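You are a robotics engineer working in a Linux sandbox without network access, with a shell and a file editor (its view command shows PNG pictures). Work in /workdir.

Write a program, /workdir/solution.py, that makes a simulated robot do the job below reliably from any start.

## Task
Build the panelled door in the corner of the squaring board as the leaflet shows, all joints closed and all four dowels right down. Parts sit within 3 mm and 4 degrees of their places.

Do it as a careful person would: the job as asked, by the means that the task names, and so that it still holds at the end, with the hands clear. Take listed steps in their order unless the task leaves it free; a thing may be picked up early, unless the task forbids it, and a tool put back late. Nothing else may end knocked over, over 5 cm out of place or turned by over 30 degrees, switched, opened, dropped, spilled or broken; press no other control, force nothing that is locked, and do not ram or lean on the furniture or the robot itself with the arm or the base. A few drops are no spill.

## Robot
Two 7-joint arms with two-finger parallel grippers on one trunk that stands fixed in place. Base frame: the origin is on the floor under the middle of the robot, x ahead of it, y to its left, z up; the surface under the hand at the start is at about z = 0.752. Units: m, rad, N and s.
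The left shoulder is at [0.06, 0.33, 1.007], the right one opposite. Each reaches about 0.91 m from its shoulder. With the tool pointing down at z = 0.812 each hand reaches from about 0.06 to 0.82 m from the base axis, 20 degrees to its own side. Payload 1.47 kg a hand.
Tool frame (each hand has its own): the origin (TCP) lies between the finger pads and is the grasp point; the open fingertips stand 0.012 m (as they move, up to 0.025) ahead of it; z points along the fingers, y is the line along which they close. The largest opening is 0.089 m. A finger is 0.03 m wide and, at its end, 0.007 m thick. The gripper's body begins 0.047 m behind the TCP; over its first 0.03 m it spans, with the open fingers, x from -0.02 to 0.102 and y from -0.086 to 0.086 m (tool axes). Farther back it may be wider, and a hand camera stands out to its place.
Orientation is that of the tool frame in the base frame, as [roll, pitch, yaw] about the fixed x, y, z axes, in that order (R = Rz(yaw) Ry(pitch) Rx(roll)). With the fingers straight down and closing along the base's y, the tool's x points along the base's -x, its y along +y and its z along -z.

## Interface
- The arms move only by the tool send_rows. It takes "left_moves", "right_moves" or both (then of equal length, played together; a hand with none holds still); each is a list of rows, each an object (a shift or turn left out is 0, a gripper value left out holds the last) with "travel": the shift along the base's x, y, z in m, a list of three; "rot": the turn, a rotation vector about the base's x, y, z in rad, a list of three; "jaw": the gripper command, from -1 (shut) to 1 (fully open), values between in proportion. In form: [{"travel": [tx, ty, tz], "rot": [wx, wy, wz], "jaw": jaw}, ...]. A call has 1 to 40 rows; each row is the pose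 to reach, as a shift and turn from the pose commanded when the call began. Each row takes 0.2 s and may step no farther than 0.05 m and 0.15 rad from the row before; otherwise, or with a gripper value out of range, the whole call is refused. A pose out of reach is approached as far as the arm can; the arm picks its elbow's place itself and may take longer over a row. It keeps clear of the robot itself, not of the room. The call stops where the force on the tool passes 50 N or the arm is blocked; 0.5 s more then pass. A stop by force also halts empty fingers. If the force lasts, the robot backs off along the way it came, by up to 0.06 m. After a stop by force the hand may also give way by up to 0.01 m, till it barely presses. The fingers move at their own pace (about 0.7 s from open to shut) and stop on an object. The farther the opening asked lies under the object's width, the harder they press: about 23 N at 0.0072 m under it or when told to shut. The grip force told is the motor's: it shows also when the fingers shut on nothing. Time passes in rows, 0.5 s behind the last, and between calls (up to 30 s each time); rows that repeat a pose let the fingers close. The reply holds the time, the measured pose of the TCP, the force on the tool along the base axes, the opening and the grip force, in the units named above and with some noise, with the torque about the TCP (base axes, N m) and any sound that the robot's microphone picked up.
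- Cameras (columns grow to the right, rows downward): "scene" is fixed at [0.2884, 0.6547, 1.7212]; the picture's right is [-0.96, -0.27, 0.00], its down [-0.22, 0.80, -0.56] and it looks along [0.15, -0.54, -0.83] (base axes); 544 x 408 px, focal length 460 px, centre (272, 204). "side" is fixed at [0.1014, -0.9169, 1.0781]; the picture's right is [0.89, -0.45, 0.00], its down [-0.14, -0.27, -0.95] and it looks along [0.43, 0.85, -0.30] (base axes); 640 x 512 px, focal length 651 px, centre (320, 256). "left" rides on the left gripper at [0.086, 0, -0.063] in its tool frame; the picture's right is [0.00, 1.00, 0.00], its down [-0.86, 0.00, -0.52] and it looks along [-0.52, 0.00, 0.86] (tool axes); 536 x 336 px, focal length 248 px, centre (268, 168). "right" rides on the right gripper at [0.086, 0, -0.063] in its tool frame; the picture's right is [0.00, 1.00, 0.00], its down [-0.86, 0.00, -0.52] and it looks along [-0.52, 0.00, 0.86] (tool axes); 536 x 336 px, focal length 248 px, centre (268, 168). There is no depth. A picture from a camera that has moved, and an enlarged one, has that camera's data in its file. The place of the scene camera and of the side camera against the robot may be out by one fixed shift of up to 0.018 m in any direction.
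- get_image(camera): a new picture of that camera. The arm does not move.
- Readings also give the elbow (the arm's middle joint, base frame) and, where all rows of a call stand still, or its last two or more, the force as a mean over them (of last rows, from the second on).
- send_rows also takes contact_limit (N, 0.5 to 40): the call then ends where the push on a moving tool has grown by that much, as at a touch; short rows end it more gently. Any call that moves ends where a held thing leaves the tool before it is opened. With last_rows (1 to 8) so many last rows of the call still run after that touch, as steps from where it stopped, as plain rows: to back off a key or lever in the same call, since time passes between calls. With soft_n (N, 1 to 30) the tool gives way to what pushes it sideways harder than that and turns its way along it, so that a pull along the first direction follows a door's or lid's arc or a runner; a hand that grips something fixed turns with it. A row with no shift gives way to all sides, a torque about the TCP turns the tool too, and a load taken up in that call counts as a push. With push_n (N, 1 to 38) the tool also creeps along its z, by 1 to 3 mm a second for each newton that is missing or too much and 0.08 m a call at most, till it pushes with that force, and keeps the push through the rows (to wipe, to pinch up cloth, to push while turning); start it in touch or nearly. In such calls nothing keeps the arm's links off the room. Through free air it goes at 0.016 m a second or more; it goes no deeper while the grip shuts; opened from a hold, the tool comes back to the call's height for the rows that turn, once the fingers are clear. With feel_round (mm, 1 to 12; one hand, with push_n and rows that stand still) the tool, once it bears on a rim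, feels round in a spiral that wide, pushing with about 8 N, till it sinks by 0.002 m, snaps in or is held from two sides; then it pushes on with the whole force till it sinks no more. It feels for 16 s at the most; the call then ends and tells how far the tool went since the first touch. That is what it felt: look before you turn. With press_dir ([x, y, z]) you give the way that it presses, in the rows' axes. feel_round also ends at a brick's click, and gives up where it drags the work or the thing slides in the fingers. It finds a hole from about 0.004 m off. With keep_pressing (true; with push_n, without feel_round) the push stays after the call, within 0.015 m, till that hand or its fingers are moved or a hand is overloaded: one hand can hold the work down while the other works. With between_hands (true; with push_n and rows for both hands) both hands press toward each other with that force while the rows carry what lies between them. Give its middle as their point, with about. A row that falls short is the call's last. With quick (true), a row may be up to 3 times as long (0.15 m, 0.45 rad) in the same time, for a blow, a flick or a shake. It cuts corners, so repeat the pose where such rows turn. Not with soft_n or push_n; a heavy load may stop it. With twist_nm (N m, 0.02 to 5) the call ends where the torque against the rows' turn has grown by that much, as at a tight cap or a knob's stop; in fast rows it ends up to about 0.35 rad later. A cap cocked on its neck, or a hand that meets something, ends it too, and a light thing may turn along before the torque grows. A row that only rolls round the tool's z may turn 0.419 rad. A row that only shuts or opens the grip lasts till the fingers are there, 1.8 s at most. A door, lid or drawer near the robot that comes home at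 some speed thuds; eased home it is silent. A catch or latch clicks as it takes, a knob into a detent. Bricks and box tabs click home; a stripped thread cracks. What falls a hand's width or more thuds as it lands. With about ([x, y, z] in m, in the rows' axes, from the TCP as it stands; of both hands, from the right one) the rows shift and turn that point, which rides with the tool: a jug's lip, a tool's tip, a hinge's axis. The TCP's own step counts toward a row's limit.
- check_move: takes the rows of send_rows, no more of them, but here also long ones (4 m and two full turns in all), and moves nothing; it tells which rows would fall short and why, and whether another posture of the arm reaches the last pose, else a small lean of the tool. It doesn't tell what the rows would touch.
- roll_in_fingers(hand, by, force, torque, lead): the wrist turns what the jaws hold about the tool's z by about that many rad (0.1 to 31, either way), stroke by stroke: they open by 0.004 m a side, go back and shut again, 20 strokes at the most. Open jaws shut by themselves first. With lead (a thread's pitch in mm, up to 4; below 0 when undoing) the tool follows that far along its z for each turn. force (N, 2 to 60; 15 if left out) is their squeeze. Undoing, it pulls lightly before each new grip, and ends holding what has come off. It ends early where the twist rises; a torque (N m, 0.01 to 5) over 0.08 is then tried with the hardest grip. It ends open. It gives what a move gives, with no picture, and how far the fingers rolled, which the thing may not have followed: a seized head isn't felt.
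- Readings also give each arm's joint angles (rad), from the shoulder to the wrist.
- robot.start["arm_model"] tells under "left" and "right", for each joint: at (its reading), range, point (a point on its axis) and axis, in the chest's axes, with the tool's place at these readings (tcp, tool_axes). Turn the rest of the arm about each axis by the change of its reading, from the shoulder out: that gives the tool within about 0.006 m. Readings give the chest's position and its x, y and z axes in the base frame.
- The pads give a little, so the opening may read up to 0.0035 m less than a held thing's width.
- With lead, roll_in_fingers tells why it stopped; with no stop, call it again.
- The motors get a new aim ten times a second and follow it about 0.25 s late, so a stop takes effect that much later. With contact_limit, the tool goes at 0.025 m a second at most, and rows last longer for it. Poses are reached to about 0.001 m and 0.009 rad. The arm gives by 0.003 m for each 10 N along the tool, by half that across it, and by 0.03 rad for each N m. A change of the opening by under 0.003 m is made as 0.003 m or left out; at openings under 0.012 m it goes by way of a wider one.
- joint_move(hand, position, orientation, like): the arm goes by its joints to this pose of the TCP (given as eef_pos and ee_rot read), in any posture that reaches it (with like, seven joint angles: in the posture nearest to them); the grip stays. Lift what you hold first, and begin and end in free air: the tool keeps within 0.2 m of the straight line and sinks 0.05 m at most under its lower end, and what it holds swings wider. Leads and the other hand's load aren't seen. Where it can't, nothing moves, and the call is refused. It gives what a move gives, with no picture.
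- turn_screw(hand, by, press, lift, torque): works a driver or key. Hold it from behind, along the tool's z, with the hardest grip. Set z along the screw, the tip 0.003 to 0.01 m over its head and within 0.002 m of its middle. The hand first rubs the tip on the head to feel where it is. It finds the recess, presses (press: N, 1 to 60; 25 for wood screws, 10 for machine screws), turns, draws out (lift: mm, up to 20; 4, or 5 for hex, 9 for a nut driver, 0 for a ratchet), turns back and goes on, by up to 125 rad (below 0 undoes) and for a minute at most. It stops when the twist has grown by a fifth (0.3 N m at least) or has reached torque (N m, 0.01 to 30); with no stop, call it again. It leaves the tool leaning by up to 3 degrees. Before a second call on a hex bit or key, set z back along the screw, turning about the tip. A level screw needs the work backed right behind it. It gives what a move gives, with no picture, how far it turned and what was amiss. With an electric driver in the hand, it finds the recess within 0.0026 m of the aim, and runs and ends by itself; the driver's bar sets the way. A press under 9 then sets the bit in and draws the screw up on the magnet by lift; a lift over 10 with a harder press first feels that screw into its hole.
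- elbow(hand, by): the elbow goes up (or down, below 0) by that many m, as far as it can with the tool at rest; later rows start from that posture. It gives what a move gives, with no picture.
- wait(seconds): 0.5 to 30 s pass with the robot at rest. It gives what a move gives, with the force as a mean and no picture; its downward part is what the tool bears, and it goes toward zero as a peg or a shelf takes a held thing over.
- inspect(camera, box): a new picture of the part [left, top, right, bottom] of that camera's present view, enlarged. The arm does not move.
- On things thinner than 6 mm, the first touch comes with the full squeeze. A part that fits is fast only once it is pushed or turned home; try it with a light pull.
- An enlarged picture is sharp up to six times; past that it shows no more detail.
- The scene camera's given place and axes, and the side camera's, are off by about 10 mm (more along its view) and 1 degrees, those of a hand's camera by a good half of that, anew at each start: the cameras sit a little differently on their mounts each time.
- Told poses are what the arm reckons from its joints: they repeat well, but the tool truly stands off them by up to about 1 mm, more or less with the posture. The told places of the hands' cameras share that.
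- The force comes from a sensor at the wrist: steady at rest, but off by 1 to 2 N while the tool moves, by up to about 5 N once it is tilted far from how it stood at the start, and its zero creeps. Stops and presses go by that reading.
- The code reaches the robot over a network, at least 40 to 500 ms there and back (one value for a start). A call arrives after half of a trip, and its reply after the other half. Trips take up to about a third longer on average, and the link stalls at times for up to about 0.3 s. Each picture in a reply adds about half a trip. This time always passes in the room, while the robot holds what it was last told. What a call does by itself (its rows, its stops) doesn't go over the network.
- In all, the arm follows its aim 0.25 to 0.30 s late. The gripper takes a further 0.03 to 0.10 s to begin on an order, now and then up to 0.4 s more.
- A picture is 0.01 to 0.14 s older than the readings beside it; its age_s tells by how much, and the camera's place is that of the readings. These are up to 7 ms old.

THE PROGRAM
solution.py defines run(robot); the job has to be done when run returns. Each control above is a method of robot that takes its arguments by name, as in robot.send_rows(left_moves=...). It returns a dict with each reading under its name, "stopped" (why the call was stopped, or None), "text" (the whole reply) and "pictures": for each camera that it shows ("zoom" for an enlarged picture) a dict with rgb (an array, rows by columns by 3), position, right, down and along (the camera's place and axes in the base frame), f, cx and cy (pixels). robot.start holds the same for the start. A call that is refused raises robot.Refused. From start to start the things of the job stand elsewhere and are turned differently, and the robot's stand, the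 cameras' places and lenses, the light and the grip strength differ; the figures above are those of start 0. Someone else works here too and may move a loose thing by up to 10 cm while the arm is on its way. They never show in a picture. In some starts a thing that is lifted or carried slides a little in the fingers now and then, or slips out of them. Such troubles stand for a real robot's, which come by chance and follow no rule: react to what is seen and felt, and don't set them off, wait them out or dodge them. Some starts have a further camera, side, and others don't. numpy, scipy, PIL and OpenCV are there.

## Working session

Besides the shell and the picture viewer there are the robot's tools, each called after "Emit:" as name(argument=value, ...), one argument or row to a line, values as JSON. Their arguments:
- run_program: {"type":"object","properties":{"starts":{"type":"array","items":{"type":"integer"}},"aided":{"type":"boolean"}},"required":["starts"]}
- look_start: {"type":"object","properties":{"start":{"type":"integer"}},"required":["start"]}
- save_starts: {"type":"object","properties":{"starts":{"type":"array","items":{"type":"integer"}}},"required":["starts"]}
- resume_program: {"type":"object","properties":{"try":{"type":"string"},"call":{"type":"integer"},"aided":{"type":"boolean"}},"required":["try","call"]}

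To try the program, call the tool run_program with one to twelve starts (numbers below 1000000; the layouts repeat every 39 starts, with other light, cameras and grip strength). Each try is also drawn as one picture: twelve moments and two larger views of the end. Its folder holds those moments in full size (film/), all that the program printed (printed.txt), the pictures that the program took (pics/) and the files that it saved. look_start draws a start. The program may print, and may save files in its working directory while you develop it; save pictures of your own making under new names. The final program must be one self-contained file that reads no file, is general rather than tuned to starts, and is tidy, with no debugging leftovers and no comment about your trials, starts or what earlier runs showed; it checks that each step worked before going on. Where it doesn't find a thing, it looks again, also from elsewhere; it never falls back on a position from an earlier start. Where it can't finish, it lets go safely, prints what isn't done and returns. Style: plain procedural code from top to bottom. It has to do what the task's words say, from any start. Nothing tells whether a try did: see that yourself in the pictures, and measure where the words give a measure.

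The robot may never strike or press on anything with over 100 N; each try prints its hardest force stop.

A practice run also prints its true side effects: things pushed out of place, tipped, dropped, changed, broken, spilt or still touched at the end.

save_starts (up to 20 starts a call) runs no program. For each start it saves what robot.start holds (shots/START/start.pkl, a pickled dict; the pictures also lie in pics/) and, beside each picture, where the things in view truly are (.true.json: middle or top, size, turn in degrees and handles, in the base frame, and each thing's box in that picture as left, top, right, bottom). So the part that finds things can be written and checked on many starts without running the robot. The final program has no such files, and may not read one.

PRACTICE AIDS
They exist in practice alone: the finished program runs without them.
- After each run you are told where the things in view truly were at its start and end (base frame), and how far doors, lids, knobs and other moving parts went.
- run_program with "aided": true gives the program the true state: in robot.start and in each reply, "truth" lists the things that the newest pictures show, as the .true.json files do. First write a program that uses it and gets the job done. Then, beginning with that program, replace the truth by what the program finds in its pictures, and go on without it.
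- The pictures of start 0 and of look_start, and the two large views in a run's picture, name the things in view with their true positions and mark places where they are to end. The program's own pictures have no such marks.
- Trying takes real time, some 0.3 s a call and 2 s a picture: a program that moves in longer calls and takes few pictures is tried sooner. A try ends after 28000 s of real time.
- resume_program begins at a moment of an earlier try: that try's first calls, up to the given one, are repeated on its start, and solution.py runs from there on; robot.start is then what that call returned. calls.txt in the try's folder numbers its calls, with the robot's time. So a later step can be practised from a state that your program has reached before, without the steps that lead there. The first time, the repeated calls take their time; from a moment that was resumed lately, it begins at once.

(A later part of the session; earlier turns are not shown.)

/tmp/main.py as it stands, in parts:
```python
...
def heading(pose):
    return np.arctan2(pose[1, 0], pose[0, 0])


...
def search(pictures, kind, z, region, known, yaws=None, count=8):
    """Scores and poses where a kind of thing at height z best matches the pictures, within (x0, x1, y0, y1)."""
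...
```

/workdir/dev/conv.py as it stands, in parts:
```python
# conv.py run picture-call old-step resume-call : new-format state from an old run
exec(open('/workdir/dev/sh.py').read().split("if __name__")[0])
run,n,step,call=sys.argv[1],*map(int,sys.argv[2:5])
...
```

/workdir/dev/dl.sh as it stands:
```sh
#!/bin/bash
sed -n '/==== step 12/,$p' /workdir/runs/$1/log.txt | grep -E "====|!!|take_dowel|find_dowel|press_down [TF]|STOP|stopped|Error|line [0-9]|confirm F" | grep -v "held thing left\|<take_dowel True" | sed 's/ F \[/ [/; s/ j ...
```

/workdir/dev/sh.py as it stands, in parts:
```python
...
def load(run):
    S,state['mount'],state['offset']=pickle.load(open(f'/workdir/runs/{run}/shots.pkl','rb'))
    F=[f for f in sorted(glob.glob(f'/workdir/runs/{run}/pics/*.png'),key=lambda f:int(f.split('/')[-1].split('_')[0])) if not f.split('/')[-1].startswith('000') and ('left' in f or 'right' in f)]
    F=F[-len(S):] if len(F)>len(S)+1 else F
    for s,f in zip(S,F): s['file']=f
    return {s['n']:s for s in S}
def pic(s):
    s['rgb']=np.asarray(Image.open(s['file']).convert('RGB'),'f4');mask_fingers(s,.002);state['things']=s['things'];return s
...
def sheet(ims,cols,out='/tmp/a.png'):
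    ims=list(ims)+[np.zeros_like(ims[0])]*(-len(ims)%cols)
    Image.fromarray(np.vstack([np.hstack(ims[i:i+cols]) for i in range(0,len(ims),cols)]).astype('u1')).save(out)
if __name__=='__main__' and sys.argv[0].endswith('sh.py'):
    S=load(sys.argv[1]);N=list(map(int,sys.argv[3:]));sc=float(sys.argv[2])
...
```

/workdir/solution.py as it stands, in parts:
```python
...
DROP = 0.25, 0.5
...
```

Emit:
run_program(
  starts=[12,13,14,19,45,78,80,81,83,85,86,87],
  aided=true,
)

```text
start 12: the program ran to its end; ended at 1201 s after 756 calls; force stops 0; side effects: none; picture: runs/027_start12/film.png
truly, at the start (base frame, m): door stile middle [0.52, 0.106, 0.75], turned -2.0 degrees; end rail middle [0.436, 0.344, 0.75], turned 88.0 degrees; short muntin middle [0.749, -0.387, 0.75], turned 7.0 degrees; raised panel middle [0.467, -0.331, 0.75], turned -84.0 degrees; raised panel middle [0.372, -0.33, 0.75], turned -80.0 degrees; door stile middle [0.479, 0.192, 0.75], turned -2.0 degrees; end rail middle [0.749, 0.259, 0.75], turned -1.0 degrees; short muntin middle [0.517, -0.599, 0.75], turned 42.0 degrees; raised panel middle [0.378, -0.448, 0.75], turned -176.0 degrees; raised panel middle [0.38, -0.566, 0.75], turned -107.0 degrees; lock rail middle [0.578, -0.423, 0.75], turned 17.0 degrees; walnut dowel middle [0.571, 0.343, 0.771], turned -85.0 degrees; walnut dowel middle [0.615, 0.347, 0.771], turned -85.0 degrees; walnut dowel middle [0.575, 0.299, 0.771], turned -85.0 degrees; walnut dowel middle [0.619, 0.303, 0.771], turned -85.0 degrees; peg holder middle [0.595, 0.323, 0.752], turned -85.0 degrees
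truly, at the end (base frame, m): door stile middle [0.465, -0.099, 0.762], turned 90.0 degrees; end rail middle [0.545, 0.025, 0.762], turned -90.0 degrees; short muntin middle [0.546, -0.037, 0.762], turned 90.0 degrees; raised panel middle [0.584, -0.162, 0.762], turned 90.0 degrees; raised panel middle [0.584, -0.037, 0.762], turned 90.0 degrees; door stile middle [0.626, -0.1, 0.762], turned -90.0 degrees; end rail middle [0.545, -0.224, 0.762], turned 90.0 degrees; short muntin middle [0.546, -0.162, 0.762], turned 90.0 degrees; raised panel middle [0.508, -0.038, 0.762], turned -90.0 degrees; raised panel middle [0.508, -0.162, 0.762], turned 89.0 degrees; lock rail middle [0.545, -0.1, 0.762], turned 90.0 degrees; walnut dowel middle [0.571, 0.343, 0.771], turned -85.0 degrees; walnut dowel middle [0.615, 0.347, 0.771], turned -85.0 degrees; walnut dowel middle [0.571, 0.002, 0.777], turned -33.0 degrees; walnut dowel middle [0.618, 0.303, 0.771], turned -85.0 degrees; peg holder middle [0.595, 0.323, 0.752], turned -85.0 degrees
Stopped: a dowel cannot be taken to its hole. Not done: the near right dowel, the far right dowel, the near left dowel, the far left dowel.

start 13: the program ran to its end; ended at 1583 s after 892 calls; force stops 0; side effects: none; picture: runs/027_start13/film.png
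truly, at the start (base frame, m): door stile middle [0.639, 0.226, 0.75], turned -4.0 degrees; end rail middle [0.535, 0.364, 0.75], turned -90.0 degrees; short muntin middle [0.644, -0.231, 0.75], turned -88.0 degrees; raised panel middle [0.57, -0.225, 0.75], turned -83.0 degrees; raised panel middle [0.473, -0.289, 0.75], turned -105.0 degrees; door stile middle [0.608, 0.304, 0.75], turned 0.0 degrees; end rail middle [0.525, 0.522, 0.75], turned 180.0 degrees; short muntin middle [0.848, -0.306, 0.75], turned 55.0 degrees; raised panel middle [0.622, -0.383, 0.75], turned -93.0 degrees; raised panel middle [0.543, -0.506, 0.75], turned 161.0 degrees; lock rail middle [0.706, -0.262, 0.75], turned 6.0 degrees; walnut dowel middle [0.718, 0.41, 0.771], turned -87.0 degrees; walnut dowel middle [0.762, 0.412, 0.771], turned -87.0 degrees; walnut dowel middle [0.72, 0.366, 0.771], turned -87.0 degrees; walnut dowel middle [0.764, 0.368, 0.771], turned -87.0 degrees
truly, at the end (base frame, m): door stile middle [0.726, 0.0, 0.762], turned -90.0 degrees; end rail middle [0.645, -0.124, 0.762], turned 90.0 degrees; short muntin middle [0.646, 0.063, 0.762], turned -90.0 degrees; raised panel middle [0.684, 0.062, 0.762], turned 90.0 degrees; raised panel middle [0.684, -0.062, 0.762], turned -90.0 degrees; door stile middle [0.565, 0.001, 0.762], turned 90.0 degrees; end rail middle [0.645, 0.125, 0.762], turned -90.0 degrees; short muntin middle [0.646, -0.062, 0.762], turned 90.0 degrees; raised panel middle [0.608, 0.063, 0.762], turned 90.0 degrees; raised panel middle [0.607, -0.062, 0.762], turned -90.0 degrees; lock rail middle [0.645, 0.001, 0.762], turned -90.0 degrees; walnut dowel middle [0.57, 0.126, 0.777], turned -96.0 degrees; walnut dowel middle [0.721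, 0.125, 0.777], turned -114.0 degrees; walnut dowel middle [0.57, -0.124, 0.777], turned -119.0 degrees; walnut dowel middle [0.721, -0.125, 0.777], turned -118.0 degrees

start 14: the program ran to its end; ended at 1275 s after 840 calls; force stops 0; side effects: none; picture: runs/027_start14/film.png
truly, at the start (base frame, m): door stile middle [0.635, 0.164, 0.75], turned -6.0 degrees; end rail middle [0.519, 0.326, 0.75], turned -91.0 degrees; short muntin middle [0.642, -0.299, 0.75], turned -84.0 degrees; raised panel middle [0.559, -0.328, 0.75], turned -96.0 degrees; raised panel middle [0.472, -0.289, 0.75], turned 94.0 degrees; door stile middle [0.649, 0.237, 0.75], turned -179.0 degrees; end rail middle [0.486, 0.496, 0.75], turned -34.0 degrees; short muntin middle [0.642, -0.431, 0.75], turned -90.0 degrees; raised panel middle [0.541, -0.469, 0.75], turned -75.0 degrees; raised panel middle [0.442, -0.496, 0.75], turned -73.0 degrees; lock rail middle [0.716, -0.379, 0.75], turned -173.0 degrees; walnut dowel middle [0.705, 0.381, 0.771], turned -75.0 degrees; walnut dowel middle [0.748, 0.392, 0.771], turned -75.0 degrees; walnut dowel middle [0.716, 0.338, 0.771], turned -75.0 degrees; walnut dowel middle [0.759, 0.349, 0.771], turned -75.0 degrees
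truly, at the end (base frame, m): door stile middle [0.726, -0.05, 0.762], turned -90.0 degrees; end rail middle [0.646, 0.075, 0.762], turned -90.0 degrees; short muntin middle [0.647, 0.013, 0.762], turned 90.0 degrees; raised panel middle [0.684, -0.113, 0.762], turned -90.0 degrees; raised panel middle [0.684, 0.013, 0.762], turned 90.0 degrees; door stile middle [0.564, -0.05, 0.762], turned 90.0 degrees; end rail middle [0.645, -0.174, 0.762], turned 90.0 degrees; short muntin middle [0.647, -0.112, 0.762], turned 90.0 degrees; raised panel middle [0.609, 0.012, 0.762], turned 90.0 degrees; raised panel middle [0.609, -0.112, 0.762], turned 90.0 degrees; lock rail middle [0.645, -0.049, 0.762], turned -90.0 degrees; walnut dowel middle [0.8, 0.09, 0.745], turned -108.0 degrees; walnut dowel middle [0.748, 0.392, 0.771], turned -76.0 degrees; walnut dowel middle [0.569, -0.174, 0.777], turned -104.0 degrees; walnut dowel middle [0.758, 0.349, 0.771], turned -76.0 degrees
Stopped: a dowel cannot be taken to its hole. Not done: the far right dowel, the near left dowel, the far left dowel.

start 19: the program ran to its end; ended at 1336 s after 880 calls; force stops 0; side effects: none; picture: runs/027_start19/film.png
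truly, at the start (base frame, m): door stile middle [0.436, 0.22, 0.75], turned -4.0 degrees; end rail middle [0.428, 0.406, 0.75], turned -95.0 degrees; short muntin middle [0.572, -0.248, 0.75], turned -69.0 degrees; raised panel middle [0.364, -0.24, 0.75], turned -86.0 degrees; raised panel middle [0.304, -0.342, 0.75], turned 171.0 degrees; door stile middle [0.485, 0.301, 0.75], turned -1.0 degrees; end rail middle [0.452, 0.504, 0.75], turned 95.0 degrees; short muntin middle [0.488, -0.352, 0.75], turned 5.0 degrees; raised panel middle [0.514, -0.445, 0.75], turned -174.0 degrees; raised panel middle [0.379, -0.481, 0.75], turned -50.0 degrees; lock rail middle [0.711, -0.392, 0.75], turned 98.0 degrees; walnut dowel middle [0.592, 0.415, 0.771], turned -78.0 degrees; walnut dowel middle [0.634, 0.424, 0.771], turned -78.0 degrees; walnut dowel middle [0.601, 0.372, 0.771], turned -78.0 degrees; walnut dowel middle [0.644, 0.381, 0.771], turned -78.0 degrees; peg holder middle [0.618, 0.398, 0.752], turned -78.0 degrees
truly, at the end (base frame, m): door stile middle [0.576, 0.0, 0.762], turned -90.0 degrees; end rail middle [0.495, 0.125, 0.762], turned -90.0 degrees; short muntin middle [0.495, 0.063, 0.762], turned 90.0 degrees; raised panel middle [0.533, 0.063, 0.762], turned -90.0 degrees; raised panel middle [0.533, -0.062, 0.762], turned -90.0 degrees; door stile middle [0.415, 0.0, 0.762], turned 90.0 degrees; end rail middle [0.495, -0.124, 0.762], turned 90.0 degrees; short muntin middle [0.495, -0.062, 0.762], turned 90.0 degrees; raised panel middle [0.457, 0.063, 0.762], turned -90.0 degrees; raised panel middle [0.457, -0.062, 0.762], turned 90.0 degrees; lock rail middle [0.495, 0.0, 0.762], turned 90.0 degrees; walnut dowel middle [0.42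, 0.126, 0.777], turned -114.0 degrees; walnut dowel middle [0.571, 0.125, 0.777], turned -117.0 degrees; walnut dowel middle [0.419, -0.124, 0.777], turned -153.0 degrees; walnut dowel middle [0.571, -0.124, 0.777], turned -117.0 degrees; peg holder middle [0.616, 0.398, 0.752], turned -78.0 degrees

start 45: the program ran to its end; ended at 1369 s after 879 calls; force stops 0; side effects: none; picture: runs/027_start45/film.png
truly, at the start (base frame, m): door stile middle [0.497, 0.071, 0.75], turned 0.0 degrees; end rail middle [0.426, 0.198, 0.75], turned -90.0 degrees; short muntin middle [0.619, -0.394, 0.75], turned 92.0 degrees; raised panel middle [0.428, -0.404, 0.75], turned -90.0 degrees; raised panel middle [0.344, -0.365, 0.75], turned 104.0 degrees; door stile middle [0.503, 0.135, 0.75], turned 3.0 degrees; end rail middle [0.546, 0.323, 0.75], turned -84.0 degrees; short muntin middle [0.703, -0.342, 0.75], turned 90.0 degrees; raised panel middle [0.5, -0.543, 0.75], turned -87.0 degrees; raised panel middle [0.367, -0.551, 0.75], turned -107.0 degrees; lock rail middle [0.781, -0.458, 0.75], turned 173.0 degrees; walnut dowel middle [0.573, 0.249, 0.771], turned -96.0 degrees; walnut dowel middle [0.617, 0.245, 0.771], turned -96.0 degrees; walnut dowel middle [0.568, 0.206, 0.771], turned -96.0 degrees; walnut dowel middle [0.612, 0.201, 0.771], turned -96.0 degrees; peg holder middle [0.592, 0.225, 0.752], turned -96.0 degrees
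truly, at the end (base frame, m): door stile middle [0.626, -0.15, 0.762], turned -90.0 degrees; end rail middle [0.545, -0.025, 0.762], turned -90.0 degrees; short muntin middle [0.545, -0.087, 0.762], turned -90.0 degrees; raised panel middle [0.584, -0.212, 0.762], turned 90.0 degrees; raised panel middle [0.584, -0.087, 0.762], turned -90.0 degrees; door stile middle [0.465, -0.149, 0.762], turned 90.0 degrees; end rail middle [0.545, -0.274, 0.762], turned 90.0 degrees; short muntin middle [0.547, -0.212, 0.762], turned -90.0 degrees; raised panel middle [0.507, -0.087, 0.762], turned 90.0 degrees; raised panel middle [0.51, -0.212, 0.762], turned 90.0 degrees; lock rail middle [0.545, -0.15, 0.762], turned -90.0 degrees; walnut dowel middle [0.621, -0.275, 0.777], turned -153.0 degrees; walnut dowel middle [0.621, -0.024, 0.777], turned -116.0 degrees; walnut dowel middle [0.47, -0.275, 0.777], turned -136.0 degrees; walnut dowel middle [0.47, -0.025, 0.777], turned -169.0 degrees

start 78: the program ran to its end; ended at 1556 s after 982 calls; force stops 0; side effects: none; picture: runs/027_start78/film.png
truly, at the start (base frame, m): door stile middle [0.517, 0.17, 0.75], turned 1.0 degrees; end rail middle [0.525, 0.436, 0.75], turned 53.0 degrees; short muntin middle [0.468, -0.541, 0.75], turned -173.0 degrees; raised panel middle [0.521, -0.296, 0.75], turned -111.0 degrees; raised panel middle [0.404, -0.283, 0.75], turned -108.0 degrees; door stile middle [0.695, 0.246, 0.75], turned 1.0 degrees; end rail middle [0.381, 0.359, 0.75], turned 0.0 degrees; short muntin middle [0.545, -0.42, 0.75], turned -90.0 degrees; raised panel middle [0.478, -0.43, 0.75], turned -82.0 degrees; raised panel middle [0.388, -0.421, 0.75], turned -88.0 degrees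; lock rail middle [0.62, -0.386, 0.75], turned -6.0 degrees; walnut dowel middle [0.658, 0.391, 0.771], turned -89.0 degrees; walnut dowel middle [0.702, 0.392, 0.771], turned -89.0 degrees; walnut dowel middle [0.659, 0.347, 0.771], turned -89.0 degrees; walnut dowel middle [0.703, 0.348, 0.771], turned -89.0 degrees
truly, at the end (base frame, m): door stile middle [0.626, -0.05, 0.762], turned -90.0 degrees; end rail middle [0.545, -0.174, 0.762], turned 90.0 degrees; short muntin middle [0.545, 0.013, 0.762], turned -90.0 degrees; raised panel middle [0.584, -0.112, 0.762], turned -89.0 degrees; raised panel middle [0.583, 0.013, 0.762], turned -90.0 degrees; door stile middle [0.465, -0.049, 0.762], turned 90.0 degrees; end rail middle [0.546, 0.075, 0.762], turned -90.0 degrees; short muntin middle [0.545, -0.112, 0.762], turned 90.0 degrees; raised panel middle [0.508, -0.112, 0.762], turned 89.0 degrees; raised panel middle [0.507, 0.013, 0.762], turned 90.0 degrees; lock rail middle [0.545, -0.049, 0.762], turned -90.0 degrees; walnut dowel middle [0.469, 0.075, 0.777], turned -117.0 degrees; walnut dowel middle [0.621, 0.075, 0.777], turned -146.0 degrees; walnut dowel middle [0.469, -0.174, 0.777], turned -153.0 degrees; walnut dowel middle [0.621, -0.175, 0.777], turned -99.0 degrees

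start 80: the program ran to its end; ended at 1967 s after 1131 calls; force stops 0; side effects: none; picture: runs/027_start80/film.png
truly, at the start (base frame, m): door stile middle [0.55, 0.22, 0.75], turned 0.0 degrees; end rail middle [0.79, 0.335, 0.75], turned 133.0 degrees; short muntin middle [0.601, -0.257, 0.75], turned -93.0 degrees; raised panel middle [0.523, -0.238, 0.75], turned -100.0 degrees; raised panel middle [0.394, -0.334, 0.75], turned 83.0 degrees; door stile middle [0.54, 0.293, 0.75], turned -6.0 degrees; end rail middle [0.462, 0.407, 0.75], turned 81.0 degrees; short muntin middle [0.588, -0.381, 0.75], turned -92.0 degrees; raised panel middle [0.525, -0.385, 0.75], turned -91.0 degrees; raised panel middle [0.486, -0.506, 0.75], turned 84.0 degrees; lock rail middle [0.683, -0.457, 0.75], turned 168.0 degrees; walnut dowel middle [0.63, 0.426, 0.771], turned -89.0 degrees; walnut dowel middle [0.674, 0.427, 0.771], turned -89.0 degrees; walnut dowel middle [0.631, 0.382, 0.771], turned -89.0 degrees; walnut dowel middle [0.675, 0.383, 0.771], turned -89.0 degrees
truly, at the end (base frame, m): door stile middle [0.676, 0.0, 0.762], turned 90.0 degrees; end rail middle [0.595, -0.124, 0.762], turned 90.0 degrees; short muntin middle [0.596, 0.063, 0.762], turned -90.0 degrees; raised panel middle [0.634, 0.062, 0.762], turned -90.0 degrees; raised panel middle [0.634, -0.063, 0.762], turned 90.0 degrees; door stile middle [0.515, 0.001, 0.762], turned 90.0 degrees; end rail middle [0.596, 0.125, 0.762], turned -90.0 degrees; short muntin middle [0.596, -0.062, 0.762], turned 90.0 degrees; raised panel middle [0.558, 0.062, 0.762], turned 90.0 degrees; raised panel middle [0.558, -0.062, 0.762], turned -91.0 degrees; lock rail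 middle [0.595, 0.0, 0.762], turned 90.0 degrees; walnut dowel middle [0.52, 0.125, 0.777], turned -121.0 degrees; walnut dowel middle [0.671, 0.125, 0.777], turned -117.0 degrees; walnut dowel middle [0.519, -0.124, 0.777], turned -49.0 degrees; walnut dowel middle [0.671, -0.125, 0.777], turned 40.0 degrees; peg holder middle [0.651, 0.405, 0.752], turned -89.0 degrees

start 81: the program ran to its end; ended at 1651 s after 989 calls; force stops 0; side effects: none; picture: runs/027_start81/film.png
truly, at the start (base frame, m): door stile middle [0.598, 0.122, 0.75], turned -2.0 degrees; end rail middle [0.487, 0.367, 0.75], turned 33.0 degrees; short muntin middle [0.656, -0.327, 0.75], turned -86.0 degrees; raised panel middle [0.565, -0.34, 0.75], turned -90.0 degrees; raised panel middle [0.478, -0.332, 0.75], turned 105.0 degrees; door stile middle [0.6, 0.192, 0.75], turned 0.0 degrees; end rail middle [0.657, 0.398, 0.75], turned 89.0 degrees; short muntin middle [0.691, -0.55, 0.75], turned 73.0 degrees; raised panel middle [0.597, -0.445, 0.75], turned -173.0 degrees; raised panel middle [0.461, -0.488, 0.75], turned -82.0 degrees; lock rail middle [0.737, -0.381, 0.75], turned -162.0 degrees; walnut dowel middle [0.748, 0.32, 0.771], turned -96.0 degrees; walnut dowel middle [0.792, 0.316, 0.771], turned -96.0 degrees; walnut dowel middle [0.743, 0.276, 0.771], turned -96.0 degrees; walnut dowel middle [0.787, 0.272, 0.771], turned -96.0 degrees
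truly, at the end (base frame, m): door stile middle [0.726, -0.1, 0.762], turned -90.0 degrees; end rail middle [0.645, 0.025, 0.762], turned -90.0 degrees; short muntin middle [0.647, -0.037, 0.762], turned 90.0 degrees; raised panel middle [0.684, -0.163, 0.762], turned 90.0 degrees; raised panel middle [0.684, -0.037, 0.762], turned -90.0 degrees; door stile middle [0.564, -0.1, 0.762], turned 90.0 degrees; end rail middle [0.645, -0.224, 0.762], turned 90.0 degrees; short muntin middle [0.647, -0.162, 0.762], turned -90.0 degrees; raised panel middle [0.608, -0.037, 0.762], turned -90.0 degrees; raised panel middle [0.609, -0.162, 0.762], turned 90.0 degrees; lock rail middle [0.645, -0.1, 0.762], turned -90.0 degrees; walnut dowel middle [0.57, 0.025, 0.777], turned -120.0 degrees; walnut dowel middle [0.795, 0.222, 0.745], turned -156.0 degrees; walnut dowel middle [0.569, -0.224, 0.777], turned 45.0 degrees; walnut dowel middle [0.721, -0.225, 0.777], turned 112.0 degrees
Stopped: a dowel cannot be taken to its hole. Not done: the far left dowel.

start 83: the program ran to its end; ended at 1749 s after 976 calls; force stops 0; side effects: none; picture: runs/027_start83/film.png
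truly, at the start (base frame, m): door stile middle [0.481, 0.175, 0.75], turned 0.0 degrees; end rail middle [0.449, 0.325, 0.75], turned -101.0 degrees; short muntin middle [0.575, -0.555, 0.75], turned -171.0 degrees; raised panel middle [0.518, -0.297, 0.75], turned 123.0 degrees; raised panel middle [0.375, -0.272, 0.75], turned -93.0 degrees; door stile middle [0.526, 0.25, 0.75], turned 1.0 degrees; end rail middle [0.439, 0.491, 0.75], turned -78.0 degrees; short muntin middle [0.603, -0.415, 0.75], turned -86.0 degrees; raised panel middle [0.458, -0.43, 0.75], turned -85.0 degrees; raised panel middle [0.351, -0.406, 0.75], turned -92.0 degrees; lock rail middle [0.694, -0.293, 0.75], turned 112.0 degrees; walnut dowel middle [0.622, 0.361, 0.771], turned -77.0 degrees; walnut dowel middle [0.665, 0.371, 0.771], turned -77.0 degrees; walnut dowel middle [0.633, 0.318, 0.771], turned -77.0 degrees; walnut dowel middle [0.676, 0.328, 0.771], turned -77.0 degrees; peg holder middle [0.649, 0.344, 0.752], turned -77.0 degrees
truly, at the end (base frame, m): door stile middle [0.626, -0.05, 0.762], turned -90.0 degrees; end rail middle [0.546, 0.075, 0.762], turned -90.0 degrees; short muntin middle [0.547, -0.112, 0.762], turned -90.0 degrees; raised panel middle [0.584, -0.112, 0.762], turned -90.0 degrees; raised panel middle [0.584, 0.013, 0.762], turned -90.0 degrees; door stile middle [0.465, -0.049, 0.762], turned 90.0 degrees; end rail middle [0.545, -0.174, 0.762], turned 90.0 degrees; short muntin middle [0.547, 0.013, 0.762], turned 90.0 degrees; raised panel middle [0.509, -0.112, 0.762], turned 90.0 degrees; raised panel middle [0.509, 0.012, 0.762], turned 90.0 degrees; lock rail middle [0.545, -0.05, 0.762], turned 90.0 degrees; walnut dowel middle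 [0.469, 0.076, 0.777], turned -173.0 degrees; walnut dowel middle [0.621, 0.075, 0.777], turned -117.0 degrees; walnut dowel middle [0.469, -0.175, 0.777], turned 61.0 degrees; walnut dowel middle [0.621, -0.175, 0.777], turned 52.0 degrees; peg holder middle [0.647, 0.344, 0.752], turned -76.0 degrees

start 85: the program ran to its end; ended at 1524 s after 772 calls; force stops 0; side effects: none; picture: runs/027_start85/film.png
truly, at the start (base frame, m): door stile middle [0.594, 0.216, 0.75], turned -4.0 degrees; end rail middle [0.535, 0.364, 0.75], turned -90.0 degrees; short muntin middle [0.708, -0.249, 0.75], turned -108.0 degrees; raised panel middle [0.552, -0.221, 0.75], turned -89.0 degrees; raised panel middle [0.464, -0.229, 0.75], turned -77.0 degrees; door stile middle [0.579, 0.297, 0.75], turned -2.0 degrees; end rail middle [0.532, 0.506, 0.75], turned 37.0 degrees; short muntin middle [0.576, -0.501, 0.75], turned 9.0 degrees; raised panel middle [0.605, -0.354, 0.75], turned -87.0 degrees; raised panel middle [0.467, -0.366, 0.75], turned -96.0 degrees; lock rail middle [0.869, -0.325, 0.75], turned 104.0 degrees; walnut dowel middle [0.74, 0.441, 0.771], turned -81.0 degrees; walnut dowel middle [0.783, 0.448, 0.771], turned -81.0 degrees; walnut dowel middle [0.747, 0.397, 0.771], turned -81.0 degrees; walnut dowel middle [0.79, 0.405, 0.771], turned -81.0 degrees
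truly, at the end (base frame, m): door stile middle [0.726, 0.0, 0.762], turned -90.0 degrees; end rail middle [0.645, 0.125, 0.762], turned -90.0 degrees; short muntin middle [0.646, 0.063, 0.762], turned -90.0 degrees; raised panel middle [0.683, 0.063, 0.762], turned -90.0 degrees; raised panel middle [0.683, -0.062, 0.762], turned -89.0 degrees; door stile middle [0.565, 0.001, 0.762], turned 90.0 degrees; end rail middle [0.645, -0.124, 0.762], turned 90.0 degrees; short muntin middle [0.646, -0.062, 0.762], turned 90.0 degrees; raised panel middle [0.607, 0.062, 0.762], turned 90.0 degrees; raised panel middle [0.607, -0.062, 0.762], turned -90.0 degrees; lock rail middle [0.645, 0.001, 0.762], turned 90.0 degrees; walnut dowel middle [0.739, 0.441, 0.771], turned -81.0 degrees; walnut dowel middle [0.783, 0.448, 0.771], turned -81.0 degrees; walnut dowel middle [0.57, -0.124, 0.777], turned -117.0 degrees; walnut dowel middle [0.778, 0.012, 0.745], turned -176.0 degrees
Stopped: a dowel cannot be taken to its hole. Not done: the far right dowel, the near left dowel, the far left dowel.

start 86: the program ran to its end; ended at 818 s after 341 calls; force stops 0; side effects: none; picture: runs/027_start86/film.png
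truly, at the start (base frame, m): door stile middle [0.565, 0.115, 0.75], turned -2.0 degrees; end rail middle [0.523, 0.28, 0.75], turned -88.0 degrees; short muntin middle [0.648, -0.349, 0.75], turned -87.0 degrees; raised panel middle [0.575, -0.344, 0.75], turned -93.0 degrees; raised panel middle [0.461, -0.375, 0.75], turned 100.0 degrees; door stile middle [0.571, 0.202, 0.75], turned 2.0 degrees; end rail middle [0.549, 0.419, 0.75], turned -47.0 degrees; short muntin middle [0.799, -0.4, 0.75], turned 0.0 degrees; raised panel middle [0.569, -0.463, 0.75], turned -94.0 degrees; raised panel middle [0.534, -0.574, 0.75], turned 174.0 degrees; lock rail middle [0.703, -0.368, 0.75], turned -1.0 degrees; walnut dowel middle [0.67, 0.332, 0.771], turned -84.0 degrees; walnut dowel middle [0.714, 0.337, 0.771], turned -84.0 degrees; walnut dowel middle [0.675, 0.289, 0.771], turned -84.0 degrees; walnut dowel middle [0.719, 0.293, 0.771], turned -84.0 degrees
truly, at the end (base frame, m): door stile middle [0.726, -0.1, 0.762], turned -90.0 degrees; end rail middle [0.571, 0.164, 0.76], turned -88.0 degrees; short muntin middle [0.648, -0.349, 0.75], turned -87.0 degrees; raised panel middle [0.575, -0.344, 0.75], turned -93.0 degrees; raised panel middle [0.461, -0.375, 0.75], turned 100.0 degrees; door stile middle [0.571, 0.202, 0.75], turned 2.0 degrees; end rail middle [0.549, 0.419, 0.75], turned -47.0 degrees; short muntin middle [0.799, -0.4, 0.75], turned 0.0 degrees; raised panel middle [0.569, -0.463, 0.75], turned -94.0 degrees; raised panel middle [0.534, -0.574, 0.75], turned 174.0 degrees; lock rail middle [0.703, -0.368, 0.75], turned -1.0 degrees; walnut dowel middle [0.67, 0.332, 0.771], turned -84.0 degrees; walnut dowel middle [0.714, 0.337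, 0.771], turned -84.0 degrees; walnut dowel middle [0.675, 0.289, 0.771], turned -84.0 degrees; walnut dowel middle [0.719, 0.293, 0.771], turned -84.0 degrees
Stopped: the end rail could not be brought to the board. Not done: the left rail, the right rail, the lock rail, the far left panel, the far right panel, the left muntin, the right muntin, the near left panel, the near right panel, the second stile, the near right dowel, the far right dowel, the near left dowel, the far left dowel.

start 87: the program ran to its end; ended at 1588 s after 985 calls; force stops 0; side effects: door peg0 on the floor; picture: runs/027_start87/film.png
truly, at the start (base frame, m): door stile middle [0.467, 0.256, 0.75], turned 9.0 degrees; end rail middle [0.43, 0.353, 0.75], turned -80.0 degrees; short muntin middle [0.741, -0.397, 0.75], turned 162.0 degrees; raised panel middle [0.524, -0.239, 0.75], turned -94.0 degrees; raised panel middle [0.416, -0.258, 0.75], turned 74.0 degrees; door stile middle [0.717, 0.343, 0.75], turned -94.0 degrees; end rail middle [0.417, 0.476, 0.75], turned 108.0 degrees; short muntin middle [0.562, -0.409, 0.75], turned -81.0 degrees; raised panel middle [0.476, -0.406, 0.75], turned 88.0 degrees; raised panel middle [0.461, -0.52, 0.75], turned 5.0 degrees; lock rail middle [0.656, -0.241, 0.75], turned -33.0 degrees; walnut dowel middle [0.57, 0.452, 0.771], turned -83.0 degrees; walnut dowel middle [0.613, 0.457, 0.771], turned -83.0 degrees; walnut dowel middle [0.575, 0.408, 0.771], turned -83.0 degrees; walnut dowel middle [0.619, 0.414, 0.771], turned -83.0 degrees; peg holder middle [0.594, 0.433, 0.752], turned -83.0 degrees
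truly, at the end (base frame, m): door stile middle [0.626, 0.0, 0.762], turned -90.0 degrees; end rail middle [0.546, 0.125, 0.762], turned -90.0 degrees; short muntin middle [0.545, -0.062, 0.762], turned -90.0 degrees; raised panel middle [0.583, -0.062, 0.762], turned -90.0 degrees; raised panel middle [0.583, 0.062, 0.762], turned 90.0 degrees; door stile middle [0.465, 0.001, 0.762], turned 90.0 degrees; end rail middle [0.545, -0.124, 0.762], turned 90.0 degrees; short muntin middle [0.545, 0.063, 0.762], turned 90.0 degrees; raised panel middle [0.507, 0.062, 0.762], turned -90.0 degrees; raised panel middle [0.507, -0.062, 0.762], turned 89.0 degrees; lock rail middle [0.545, 0.0, 0.762], turned -90.0 degrees; walnut dowel middle [0.299, 0.312, 0.005], turned 142.0 degrees; walnut dowel middle [0.613, 0.457, 0.771], turned -84.0 degrees; walnut dowel middle [0.469, -0.124, 0.777], turned -109.0 degrees; walnut dowel middle [0.621, -0.125, 0.777], turned 9.0 degrees; peg holder middle [0.593, 0.433, 0.752], turned -84.0 degrees
Stopped: a dowel is lost. Not done: the near left dowel, the far left dowel.
```

```bash
cd /workdir; for s in 12 14 81 85 87; do echo "## $s"; dev/dl.sh 027_start$s | grep -v STOP | tail -5; done; echo "## 86"; grep -E "DROP|<find_ag|tip_over|drag|take " runs/027_start86/log.txt | cut -c1-150 | sed -n '3,22p'; grep -c "DROP" runs/027_*/log.txt | tr '\n' ' '; grep -h "<find_dowel" runs/027_*/log.txt | wc -l
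```

```text
## 12
>take_dowel left dowel cost 0.0 shift 0 z 57.1 ypr [-90. 0. 0.] open 26 from (575.0 299.7 746.0 95.2) to B(177.0 270.0 6.0 -150.0)
 !! DROP INJECTED at row 9 of 19 B(89.8 116.2 101.4 139.5)
 >find_dowel B(89.6 115.7 0.0 -130.5) [ 0.557 -0.07 ]
 <find_dowel B(75.1 44.2 17.5 180.0) mid [0.572 0.002 0.7695] axis [0.5 0.87 0. ] truth-est [-1. -0. 7.5] yaw -33.0 tilt 90
==== end 756 real 2081 cpu 197
## 14
>take_dowel left dowel cost 6.2 shift -24 z 53.3 ypr [ 0. -38. 0.] open 26 from (705.5 380.8 746.0 14.7) to B(25.0 270.0 6.0 150.0)
 !! DROP INJECTED at row 9 of 19 B(3.8 87.7 97.5 162.8)
 >find_dowel B(-18.8 94.4 0.0 163.0) [0.766 0.001]
 <find_dowel (800.0 90.0 745.0 0.0) mid [0.8 0.09 0.745] axis [-0.95 0.31 0. ] truth-est [-0. -0. 0.] yaw -108.0 tilt 90
==== end 840 real 2310 cpu 161
## 81
>take_dowel left dowel cost 0.4 shift 4 z 56.7 ypr [180. -10. 0.] open 26 from (792.2 314.9 746.0 173.5) to B(25.0 20.0 6.0 -30.0)
 !! DROP INJECTED at row 2 of 12 (768.0 168.8 852.6 -17.9)
 >find_dowel (772.0 167.5 740.0 162.1) [0.772 0.167]
 <find_dowel (796.0 222.0 745.0 0.0) mid [0.796 0.222 0.745] axis [ 0.41 -0.91 0. ] truth-est [-1. -0. 0.] yaw -156.0 tilt 90
==== end 989 real 2648 cpu 204
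## 85
>take_dowel left dowel cost 1.3 shift -12 z 53.7 ypr [ 0. -30. 0.] open 26 from (790.2 403.6 746.0 9.3) to B(25.0 270.0 6.0 150.0)
 !! DROP INJECTED at row 11 of 19 B(-3.0 174.0 98.4 156.7)
 >find_dowel B(-14.4 178.7 0.0 156.8) [ 0.76 -0.034]
 <find_dowel B(-30.6 134.5 -7.0 -179.9) mid [0.776 0.01 0.745] axis [-0.05 1. 0. ] truth-est [2. 2. 0.] yaw -176.0 tilt 90
==== end 772 real 2284 cpu 137
## 87
 >find_dowel B(176.8 19.5 0.0 -119.9) [0.469 0.125]
 <find_dowel B(255.9 -33.2 -7.0 -179.9) mid [0.39 0.178 0.745] axis [-0.26 -0.97 0. ] truth-est [-2. 2. 7.] yaw 81.0 tilt 69
>take_dowel left dowel cost 7.2 shift -24 z 53.3 ypr [180. 38. 0.] open 26 from B(262.3 -9.0 -7.0 75.1) to B(177.0 20.0 6.0 30.0)
 >find_dowel B(185.2 25.2 0.0 30.2) [0.461 0.119]
==== end 985 real 2558 cpu 184
## 86
>take left end rail cost 0.0 shift 0 z 27.1 ypr [0. 0. 0.] open 54 from (523.2 280.0 740.0 1.5) to B(150.0 45.0 0.0 180.0)
<take True
 !! DROP INJECTED at row 4 of 11 B(153.0 -24.2 58.1 -179.5)
 <find_again ('(570.2 169.7 750.9 2.4)', 'tilt 35', 'truth-est(0.5 -11.0 -5.6 -0 tilt 35)')
<find_again ('(570.4 169.6 751.2 2.4)', 'tilt 34', 'truth-est(0.4 -10.9 -6.2 -0 tilt 35)')
<find_again ('(570.3 169.7 751.2 2.4)', 'tilt 34', 'truth-est(0.5 -11.0 -6.2 -0 tilt 35)')
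<find_again ('(570.3 169.7 751.0 2.4)', 'tilt 34', 'truth-est(0.5 -10.9 -5.9 -0 tilt 35)')
<find_again ('(570.3 169.8 751.3 2.4)', 'tilt 34', 'truth-est(0.5 -11.1 -6.1 -0 tilt 35)')
<find_again ('(570.3 169.7 751.1 2.4)', 'tilt 34', 'truth-est(0.5 -10.9 -6.0 -0 tilt 35)')
<find_again ('(570.3 169.7 751.2 2.4)', 'tilt 34', 'truth-est(0.5 -11.0 -6.1 -0 tilt 35)')
<find_again ('(570.3 169.7 751.1 2.4)', 'tilt 34', 'truth-est(0.5 -10.9 -6.0 -0 tilt 35)')
<find_again ('(570.3 169.8 751.3 2.4)', 'tilt 34', 'truth-est(0.5 -11.1 -6.2 -0 tilt 35)')
<find_again ('(570.4 169.7 751.3 2.4)', 'tilt 34', 'truth-est(0.4 -11.0 -6.3 -0 tilt 35)')
<find_again ('(570.3 169.6 751.4 2.4)', 'tilt 34', 'truth-est(0.5 -11.0 -6.4 -0 tilt 35)')
runs/027_start12/log.txt:5 runs/027_start13/log.txt:5 runs/027_start14/log.txt:6 runs/027_start19/log.txt:5 runs/027_start45/log.txt:5 runs/027_start78/log.txt:7 runs/027_start80/log.txt:9 runs/027_start81/log.txt:7 runs/027_start83/log.txt:5 runs/027_start85/log.txt:6 runs/027_start86/log.txt:1 runs/027_start87/log.txt:4 30
```

```bash
cd /workdir && cat > /tmp/t.py <<'E'
exec(open('/workdir/dev/sh.py').read().split("if __name__")[0])
ims=[]
for run,k in (('12',-4),('14',-1),('81',-1),('85',-1),('86',-2),('86',-1)):
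    S=load('027_start'+run);N=sorted(S);p=pic(S[N[k]]);im=p['rgb'].astype('u1').copy();cv2.putText(im,run+' '+str(N[k]),(4,16),0,.55,(255,0,255),1);ims.append(im)
    print(run,[(t['kind'],np.round(t['pose'][:2,3],3),round(np.degrees(heading(t['pose'])))) for t in p['things'] if t['kind'] in('leaflet','board','holder')])
sheet(ims,3)
E
python /tmp/t.py; dev/dl.sh 027_start87 | tail -12;  grep -A8 ">drag" runs/027_start86/log.txt | sed 's/ j3,5,7 [-0-9. ]* t / t /' | cut -c1-130 | head -8
```

```text
12 [('board', array([0.647, 0.046]), -180), ('leaflet', array([ 0.726, -0.053]), -11), ('holder', array([0.595, 0.324]), 95)]
14 [('board', array([0.747, 0.095]), 180), ('leaflet', array([ 0.852, -0.101]), 5), ('holder', array([0.732, 0.365]), 14)]
81 [('board', array([0.747, 0.045]), 180), ('leaflet', array([0.849, 0.001]), -8), ('holder', array([0.768, 0.295]), 174)]
85 [('board', array([0.746, 0.145]), 180), ('leaflet', array([0.855, 0.074]), -13), ('holder', array([0.765, 0.422]), 9)]
86 [('board', array([0.746, 0.045]), 180), ('leaflet', array([0.795, 0.015]), -3), ('holder', array([0.695, 0.312]), 96)]
86 [('board', array([0.746, 0.045]), 180), ('leaflet', array([0.795, 0.015]), -3), ('holder', array([0.695, 0.312]), 96)]
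 #904 l 6 L5 B(154.1 6.7 74.9 -149.7) [-0.8, -0.3, 0.0] w 0.0101 27.9 t 1457.5 STOP4
 #906 l 6 L5 B(159.1 9.6 74.8 -150.2) [-0.4, -0.1, 0.6] w 0.0101 28.0 t 1460.0 STOP4
 #908 l 6 L5 B(157.6 6.8 74.8 -149.7) [-1.0, -0.1, -0.3] w 0.0101 28.1 t 1462.6 STOP4
 #910 l 6 L5 B(155.0 9.6 74.4 -150.1) [-0.9, -0.3, -0.1] w 0.0101 27.8 t 1465.2 STOP4
 #912 l 6 L5 B(152.7 5.9 73.9 -150.5) [-0.9, -0.3, 0.0] w 0.0101 28.0 t 1467.8 STOP4
 #914 l 6 L5 B(161.1 10.0 73.8 -149.9) [-0.8, -0.6, 0.1] w 0.0101 28.3 t 1470.4 STOP4
 #916 l 6 L5 B(150.6 5.2 73.4 -149.9) [-0.8, -0.2, 0.4] w 0.0101 28.4 t 1473.0 STOP4
 #918 l 6 L5 B(162.7 11.9 73.0 -150.3) [-1.1, -0.4, 0.4] w 0.0101 28.1 t 1475.6 STOP4
 #920 l 5 L5 B(147.9 3.5 73.2 -149.7) [-1.3, -0.6, 0.7] w 0.0101 29.0 t 1478.1 STOP4
 #922 l 5 L5 B(165.1 13.7 72.5 -149.7) [-0.9, -0.4, 0.0] w 0.0101 27.8 t 1480.6 STOP4
 >find_dowel B(185.2 25.2 0.0 30.2) [0.461 0.119]
==== end 985 real 2558 cpu 184
```

View /tmp/a.png

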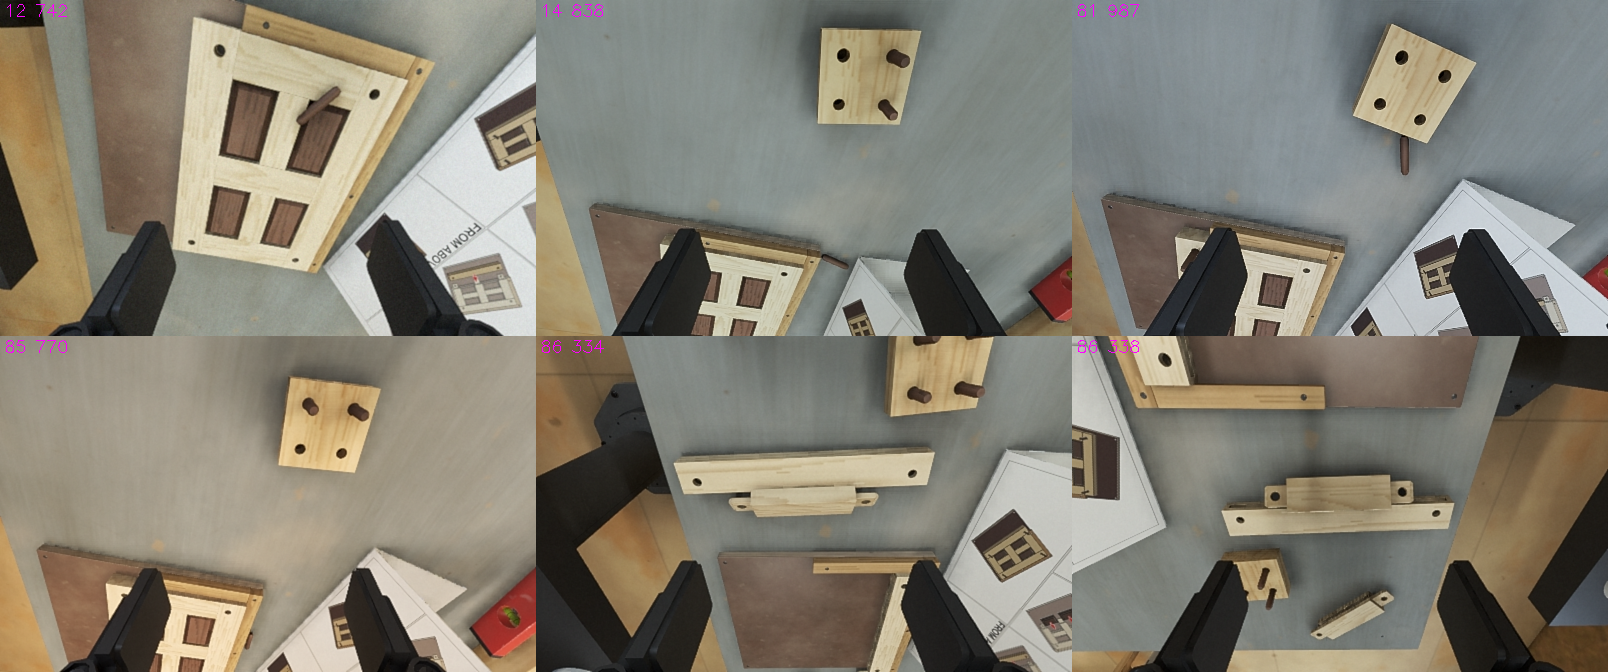

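```bash
cd /workdir && dev/dl.sh 027_start87 | grep -v STOP | sed -n '/step 14/,$p' | cut -c1-170; for s in 13 19 45 78 80 81 83; do echo "## $s"; dev/dl.sh 027_start$s | grep -E "<find_dowel|press_down F|take_dowel F" | sed 's/mid \[[^]]*\] //' | cut -c1-130; done
```

```text
==== step 14 the near left dowel after call 854 real 2257 cpu 151
>take_dowel left dowel cost 0.0 shift 0 z 57.1 ypr [-90. 0. 0.] open 26 from (568.7 451.2 746.0 96.3) to B(177.0 20.0 6.0 -120.0)
 !! DROP INJECTED at row 10 of 13 B(177.0 19.6 90.8 150.1)
 >find_dowel B(176.8 19.5 0.0 -119.9) [0.469 0.125]
 <find_dowel B(255.9 -33.2 -7.0 -179.9) mid [0.39 0.178 0.745] axis [-0.26 -0.97 0. ] truth-est [-2. 2. 7.] yaw 81.0 tilt 69
>take_dowel left dowel cost 7.2 shift -24 z 53.3 ypr [180. 38. 0.] open 26 from B(262.3 -9.0 -7.0 75.1) to B(177.0 20.0 6.0 30.0)
 >find_dowel B(185.2 25.2 0.0 30.2) [0.461 0.119]
==== end 985 real 2558 cpu 184
## 13
 <find_dowel (714.0 380.0 769.0 0.0) axis [0.05 1. 0. ] truth-est [-2. -1. 0.] yaw -3.0 tilt 90
## 19
 <find_dowel (589.9 414.8 771.0 0.0) axis [0. 0. 1.] truth-est [1.1 0.2 0. ] yaw -76.0 tilt 0
## 45
 <find_dowel B(89.5 54.3 25.0 179.9) axis [0.05 1. 0. ] truth-est [-0. -2. 0.] yaw -4.0 tilt 90
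 <find_dowel (540.0 78.0 745.0 0.0) axis [-0.67 -0.74 0. ] truth-est [ 3. -0. 0.] yaw -45.0 tilt 90
 <find_dowel B(101.6 146.2 25.0 179.9) axis [1. 0. 0.] truth-est [ 1. -0. 0.] yaw 88.0 tilt 90
## 78
 <find_dowel (732.0 202.0 745.0 0.0) axis [-0.36 0.93 0. ] truth-est [-0. -1. 0.] yaw -158.0 tilt 90
<take_dowel False
 <find_dowel (630.0 174.0 745.0 0.0) axis [-0.71 0.71 0. ] truth-est [ 1. -1. 0.] yaw 45.0 tilt 90
## 80
 <find_dowel B(114.0 163.0 25.0 -179.8) axis [-0.5 -0.87 0. ] truth-est [ 1. -0. 0.] yaw 151.0 tilt 90
 <find_dowel B(49.9 172.7 25.0 -179.8) axis [0.36 0.93 0. ] truth-est [2. 2. 0.] yaw -18.0 tilt 90
 <find_dowel (710.0 242.0 745.0 0.0) axis [0. 1. 0.] truth-est [-1. -0. 0.] yaw -179.0 tilt 90
 <find_dowel (592.0 264.0 745.0 0.0) axis [0.45 0.89 0. ] truth-est [-0. 1. 0.] yaw -27.0 tilt 90
 <find_dowel B(82.0 146.9 25.0 -179.8) axis [1. 0. 0.] truth-est [-0. -0. 0.] yaw -92.0 tilt 90
 <find_dowel (686.0 298.0 745.0 0.0) axis [0.1 0.99 0. ] truth-est [-0. -0. 0.] yaw 176.0 tilt 90
## 81
 <find_dowel (690.0 140.0 745.0 0.0) axis [0.93 0.36 0. ] truth-est [-2. -0. 0.] yaw -70.0 tilt 90
 <find_dowel B(101.2 146.9 25.0 -179.9) axis [1. 0. 0.] truth-est [-1. 1. 0.] yaw -90.0 tilt 90
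 <find_dowel (734.0 120.0 745.0 0.0) axis [0.63 0.78 0. ] truth-est [-1. 2. 0.] yaw -39.0 tilt 90
 <find_dowel B(99.2 144.9 25.0 -179.9) axis [1. 0. 0.] truth-est [-1. -1. 0.] yaw -90.0 tilt 90
 <find_dowel (796.0 222.0 745.0 0.0) axis [ 0.41 -0.91 0. ] truth-est [-1. -0. 0.] yaw -156.0 tilt 90
## 83
<take_dowel False
 <find_dowel B(163.6 237.8 25.0 180.0) axis [-0.81 -0.59 0. ] truth-est [-3. -2. 0.] yaw -54.0 tilt 90
 <find_dowel (706.0 80.0 745.0 0.0) axis [-0.05 1. 0. ] truth-est [-1. -0. 0.] yaw -176.0 tilt 90
<take_dowel False
<take_dowel False
<take_dowel False
 <find_dowel (566.0 202.0 745.0 0.0) axis [0.45 0.89 0. ] truth-est [-0. -1. 0.] yaw -29.0 tilt 90
 <find_dowel B(101.5 145.9 25.0 180.0) axis [1. 0. 0.] truth-est [-0. -1. 0.] yaw 90.0 tilt 90
```

```bash
cd /workdir && grep -hE "confirm (True|False) holder" runs/02[67]_start*/log.txt | grep -v "^  " | awk '{print $2}' | sort | uniq -c; grep -E "confirm False holder" runs/02[67]_start*/log.txt | cut -c6-140; grep -B3 -A3 "<take_dowel False" runs/027_start83/log.txt | grep -E "take_dowel|find_again" | cut -c1-150; grep -hE "confirm True" runs/02[67]_start*/log.txt | python -c "
import sys,re,collections
import numpy as np
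d=collections.defaultdict(list)
for l in sys.stdin:
    m=re.search(r'True (.*?) B?\(.*\[(.*)\] ([0-9.]+)',l); s=np.array(m.group(2).split(),float); d[m.group(1)].append(np.nanmin([s[0],np.fmax(s[1],s[2]),3*float(m.group(3)),s[2]+.4]))
for k,v in d.items(): print(k,len(v),np.round(sorted(v)[:10],2))"
```

```text
      6 False
     86 True
026_start58/log.txt: confirm False holder (618.0 397.1 740.0 11.7) moved 1.2 [1.   0.52  nan] 0.73 truth-est(-0.8 1.1 0.0 -90 tilt 0)
027_start78/log.txt: confirm False holder (681.9 370.2 740.0 90.3) moved 1.4 [0.52 1.    nan] 0.73 truth-est(-0.2 1.9 0.0 180 tilt 0)
027_start83/log.txt: confirm False holder (650.8 344.7 740.0 13.4) moved 1.5 [1.   0.54  nan] 0.73 truth-est(-2.0 -0.3 0.0 -90 tilt 0)
027_start83/log.txt: confirm False holder (649.8 344.0 740.0 12.7) moved 0.7 [1.   0.52  nan] 0.73 truth-est(-1.8 0.3 0.0 -90 tilt 0)
027_start83/log.txt: confirm False holder (650.4 344.4 740.0 12.6) moved 1.6 [1.   0.52  nan] 0.73 truth-est(-2.4 0.1 0.0 -90 tilt 0)
027_start83/log.txt: confirm False holder (650.1 344.2 740.0 12.7) moved 1.3 [1.   0.52  nan] 0.73 truth-est(-2.1 0.2 0.0 -90 tilt 0)
 <find_again ('(649.4 344.2 740.0 13.4)', 'tilt 0', 'truth-est(-0.5 -0.1 0.0 -90 tilt 0)')
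<take_dowel False
>take_dowel left dowel cost 0.0 shift 0 z 57.1 ypr [0. 0. 0.] open 26 from (633.1 317.7 746.0 13.4) to B(177.0 270.0 6.0 120.0)
 <find_again ('(648.9 343.9 740.0 12.7)', 'tilt 0', 'truth-est(-0.8 0.3 0.0 -90 tilt 0)')
<take_dowel False
>take_dowel left dowel cost 0.0 shift 0 z 57.1 ypr [0. 0. 0.] open 26 from (622.6 360.5 746.0 12.7) to B(177.0 20.0 6.0 150.0)
 <find_again ('(648.8 344.0 740.0 12.7)', 'tilt 0', 'truth-est(-0.8 0.1 0.0 -90 tilt 0)')
<take_dowel False
>take_dowel left dowel cost 0.0 shift 0 z 57.1 ypr [0. 0. 0.] open 26 from (622.5 360.6 746.0 12.7) to B(177.0 20.0 6.0 150.0)
 <find_again ('(648.9 344.0 740.0 12.7)', 'tilt 0', 'truth-est(-0.9 0.2 0.0 -90 tilt 0)')
<take_dowel False
>take_dowel left dowel cost 0.0 shift 0 z 57.1 ypr [0. 0. 0.] open 26 from (622.6 360.6 746.0 12.7) to B(177.0 20.0 6.0 150.0)
stile 244 [0.63 0.71 0.75 0.75 0.79 0.92 0.93 0.95 0.96 0.97]
end rail 380 [0.56 0.56 0.56 0.56 0.57 0.58 0.58 0.58 0.59 0.59]
lock rail 118 [0.71 0.84 0.86 0.86 0.89 0.9  0.9  0.9  0.95 0.95]
panel 482 [0.59 0.59 0.59 0.6  0.61 0.63 0.64 0.64 0.66 0.66]
muntin 278 [0.67 0.75 0.75 0.75 0.75 0.75 0.78 0.78 0.81 0.83]
holder 92 [0.69 0.71 0.83 0.96 0.96 1.   1.   1.   1.   1.  ]
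```

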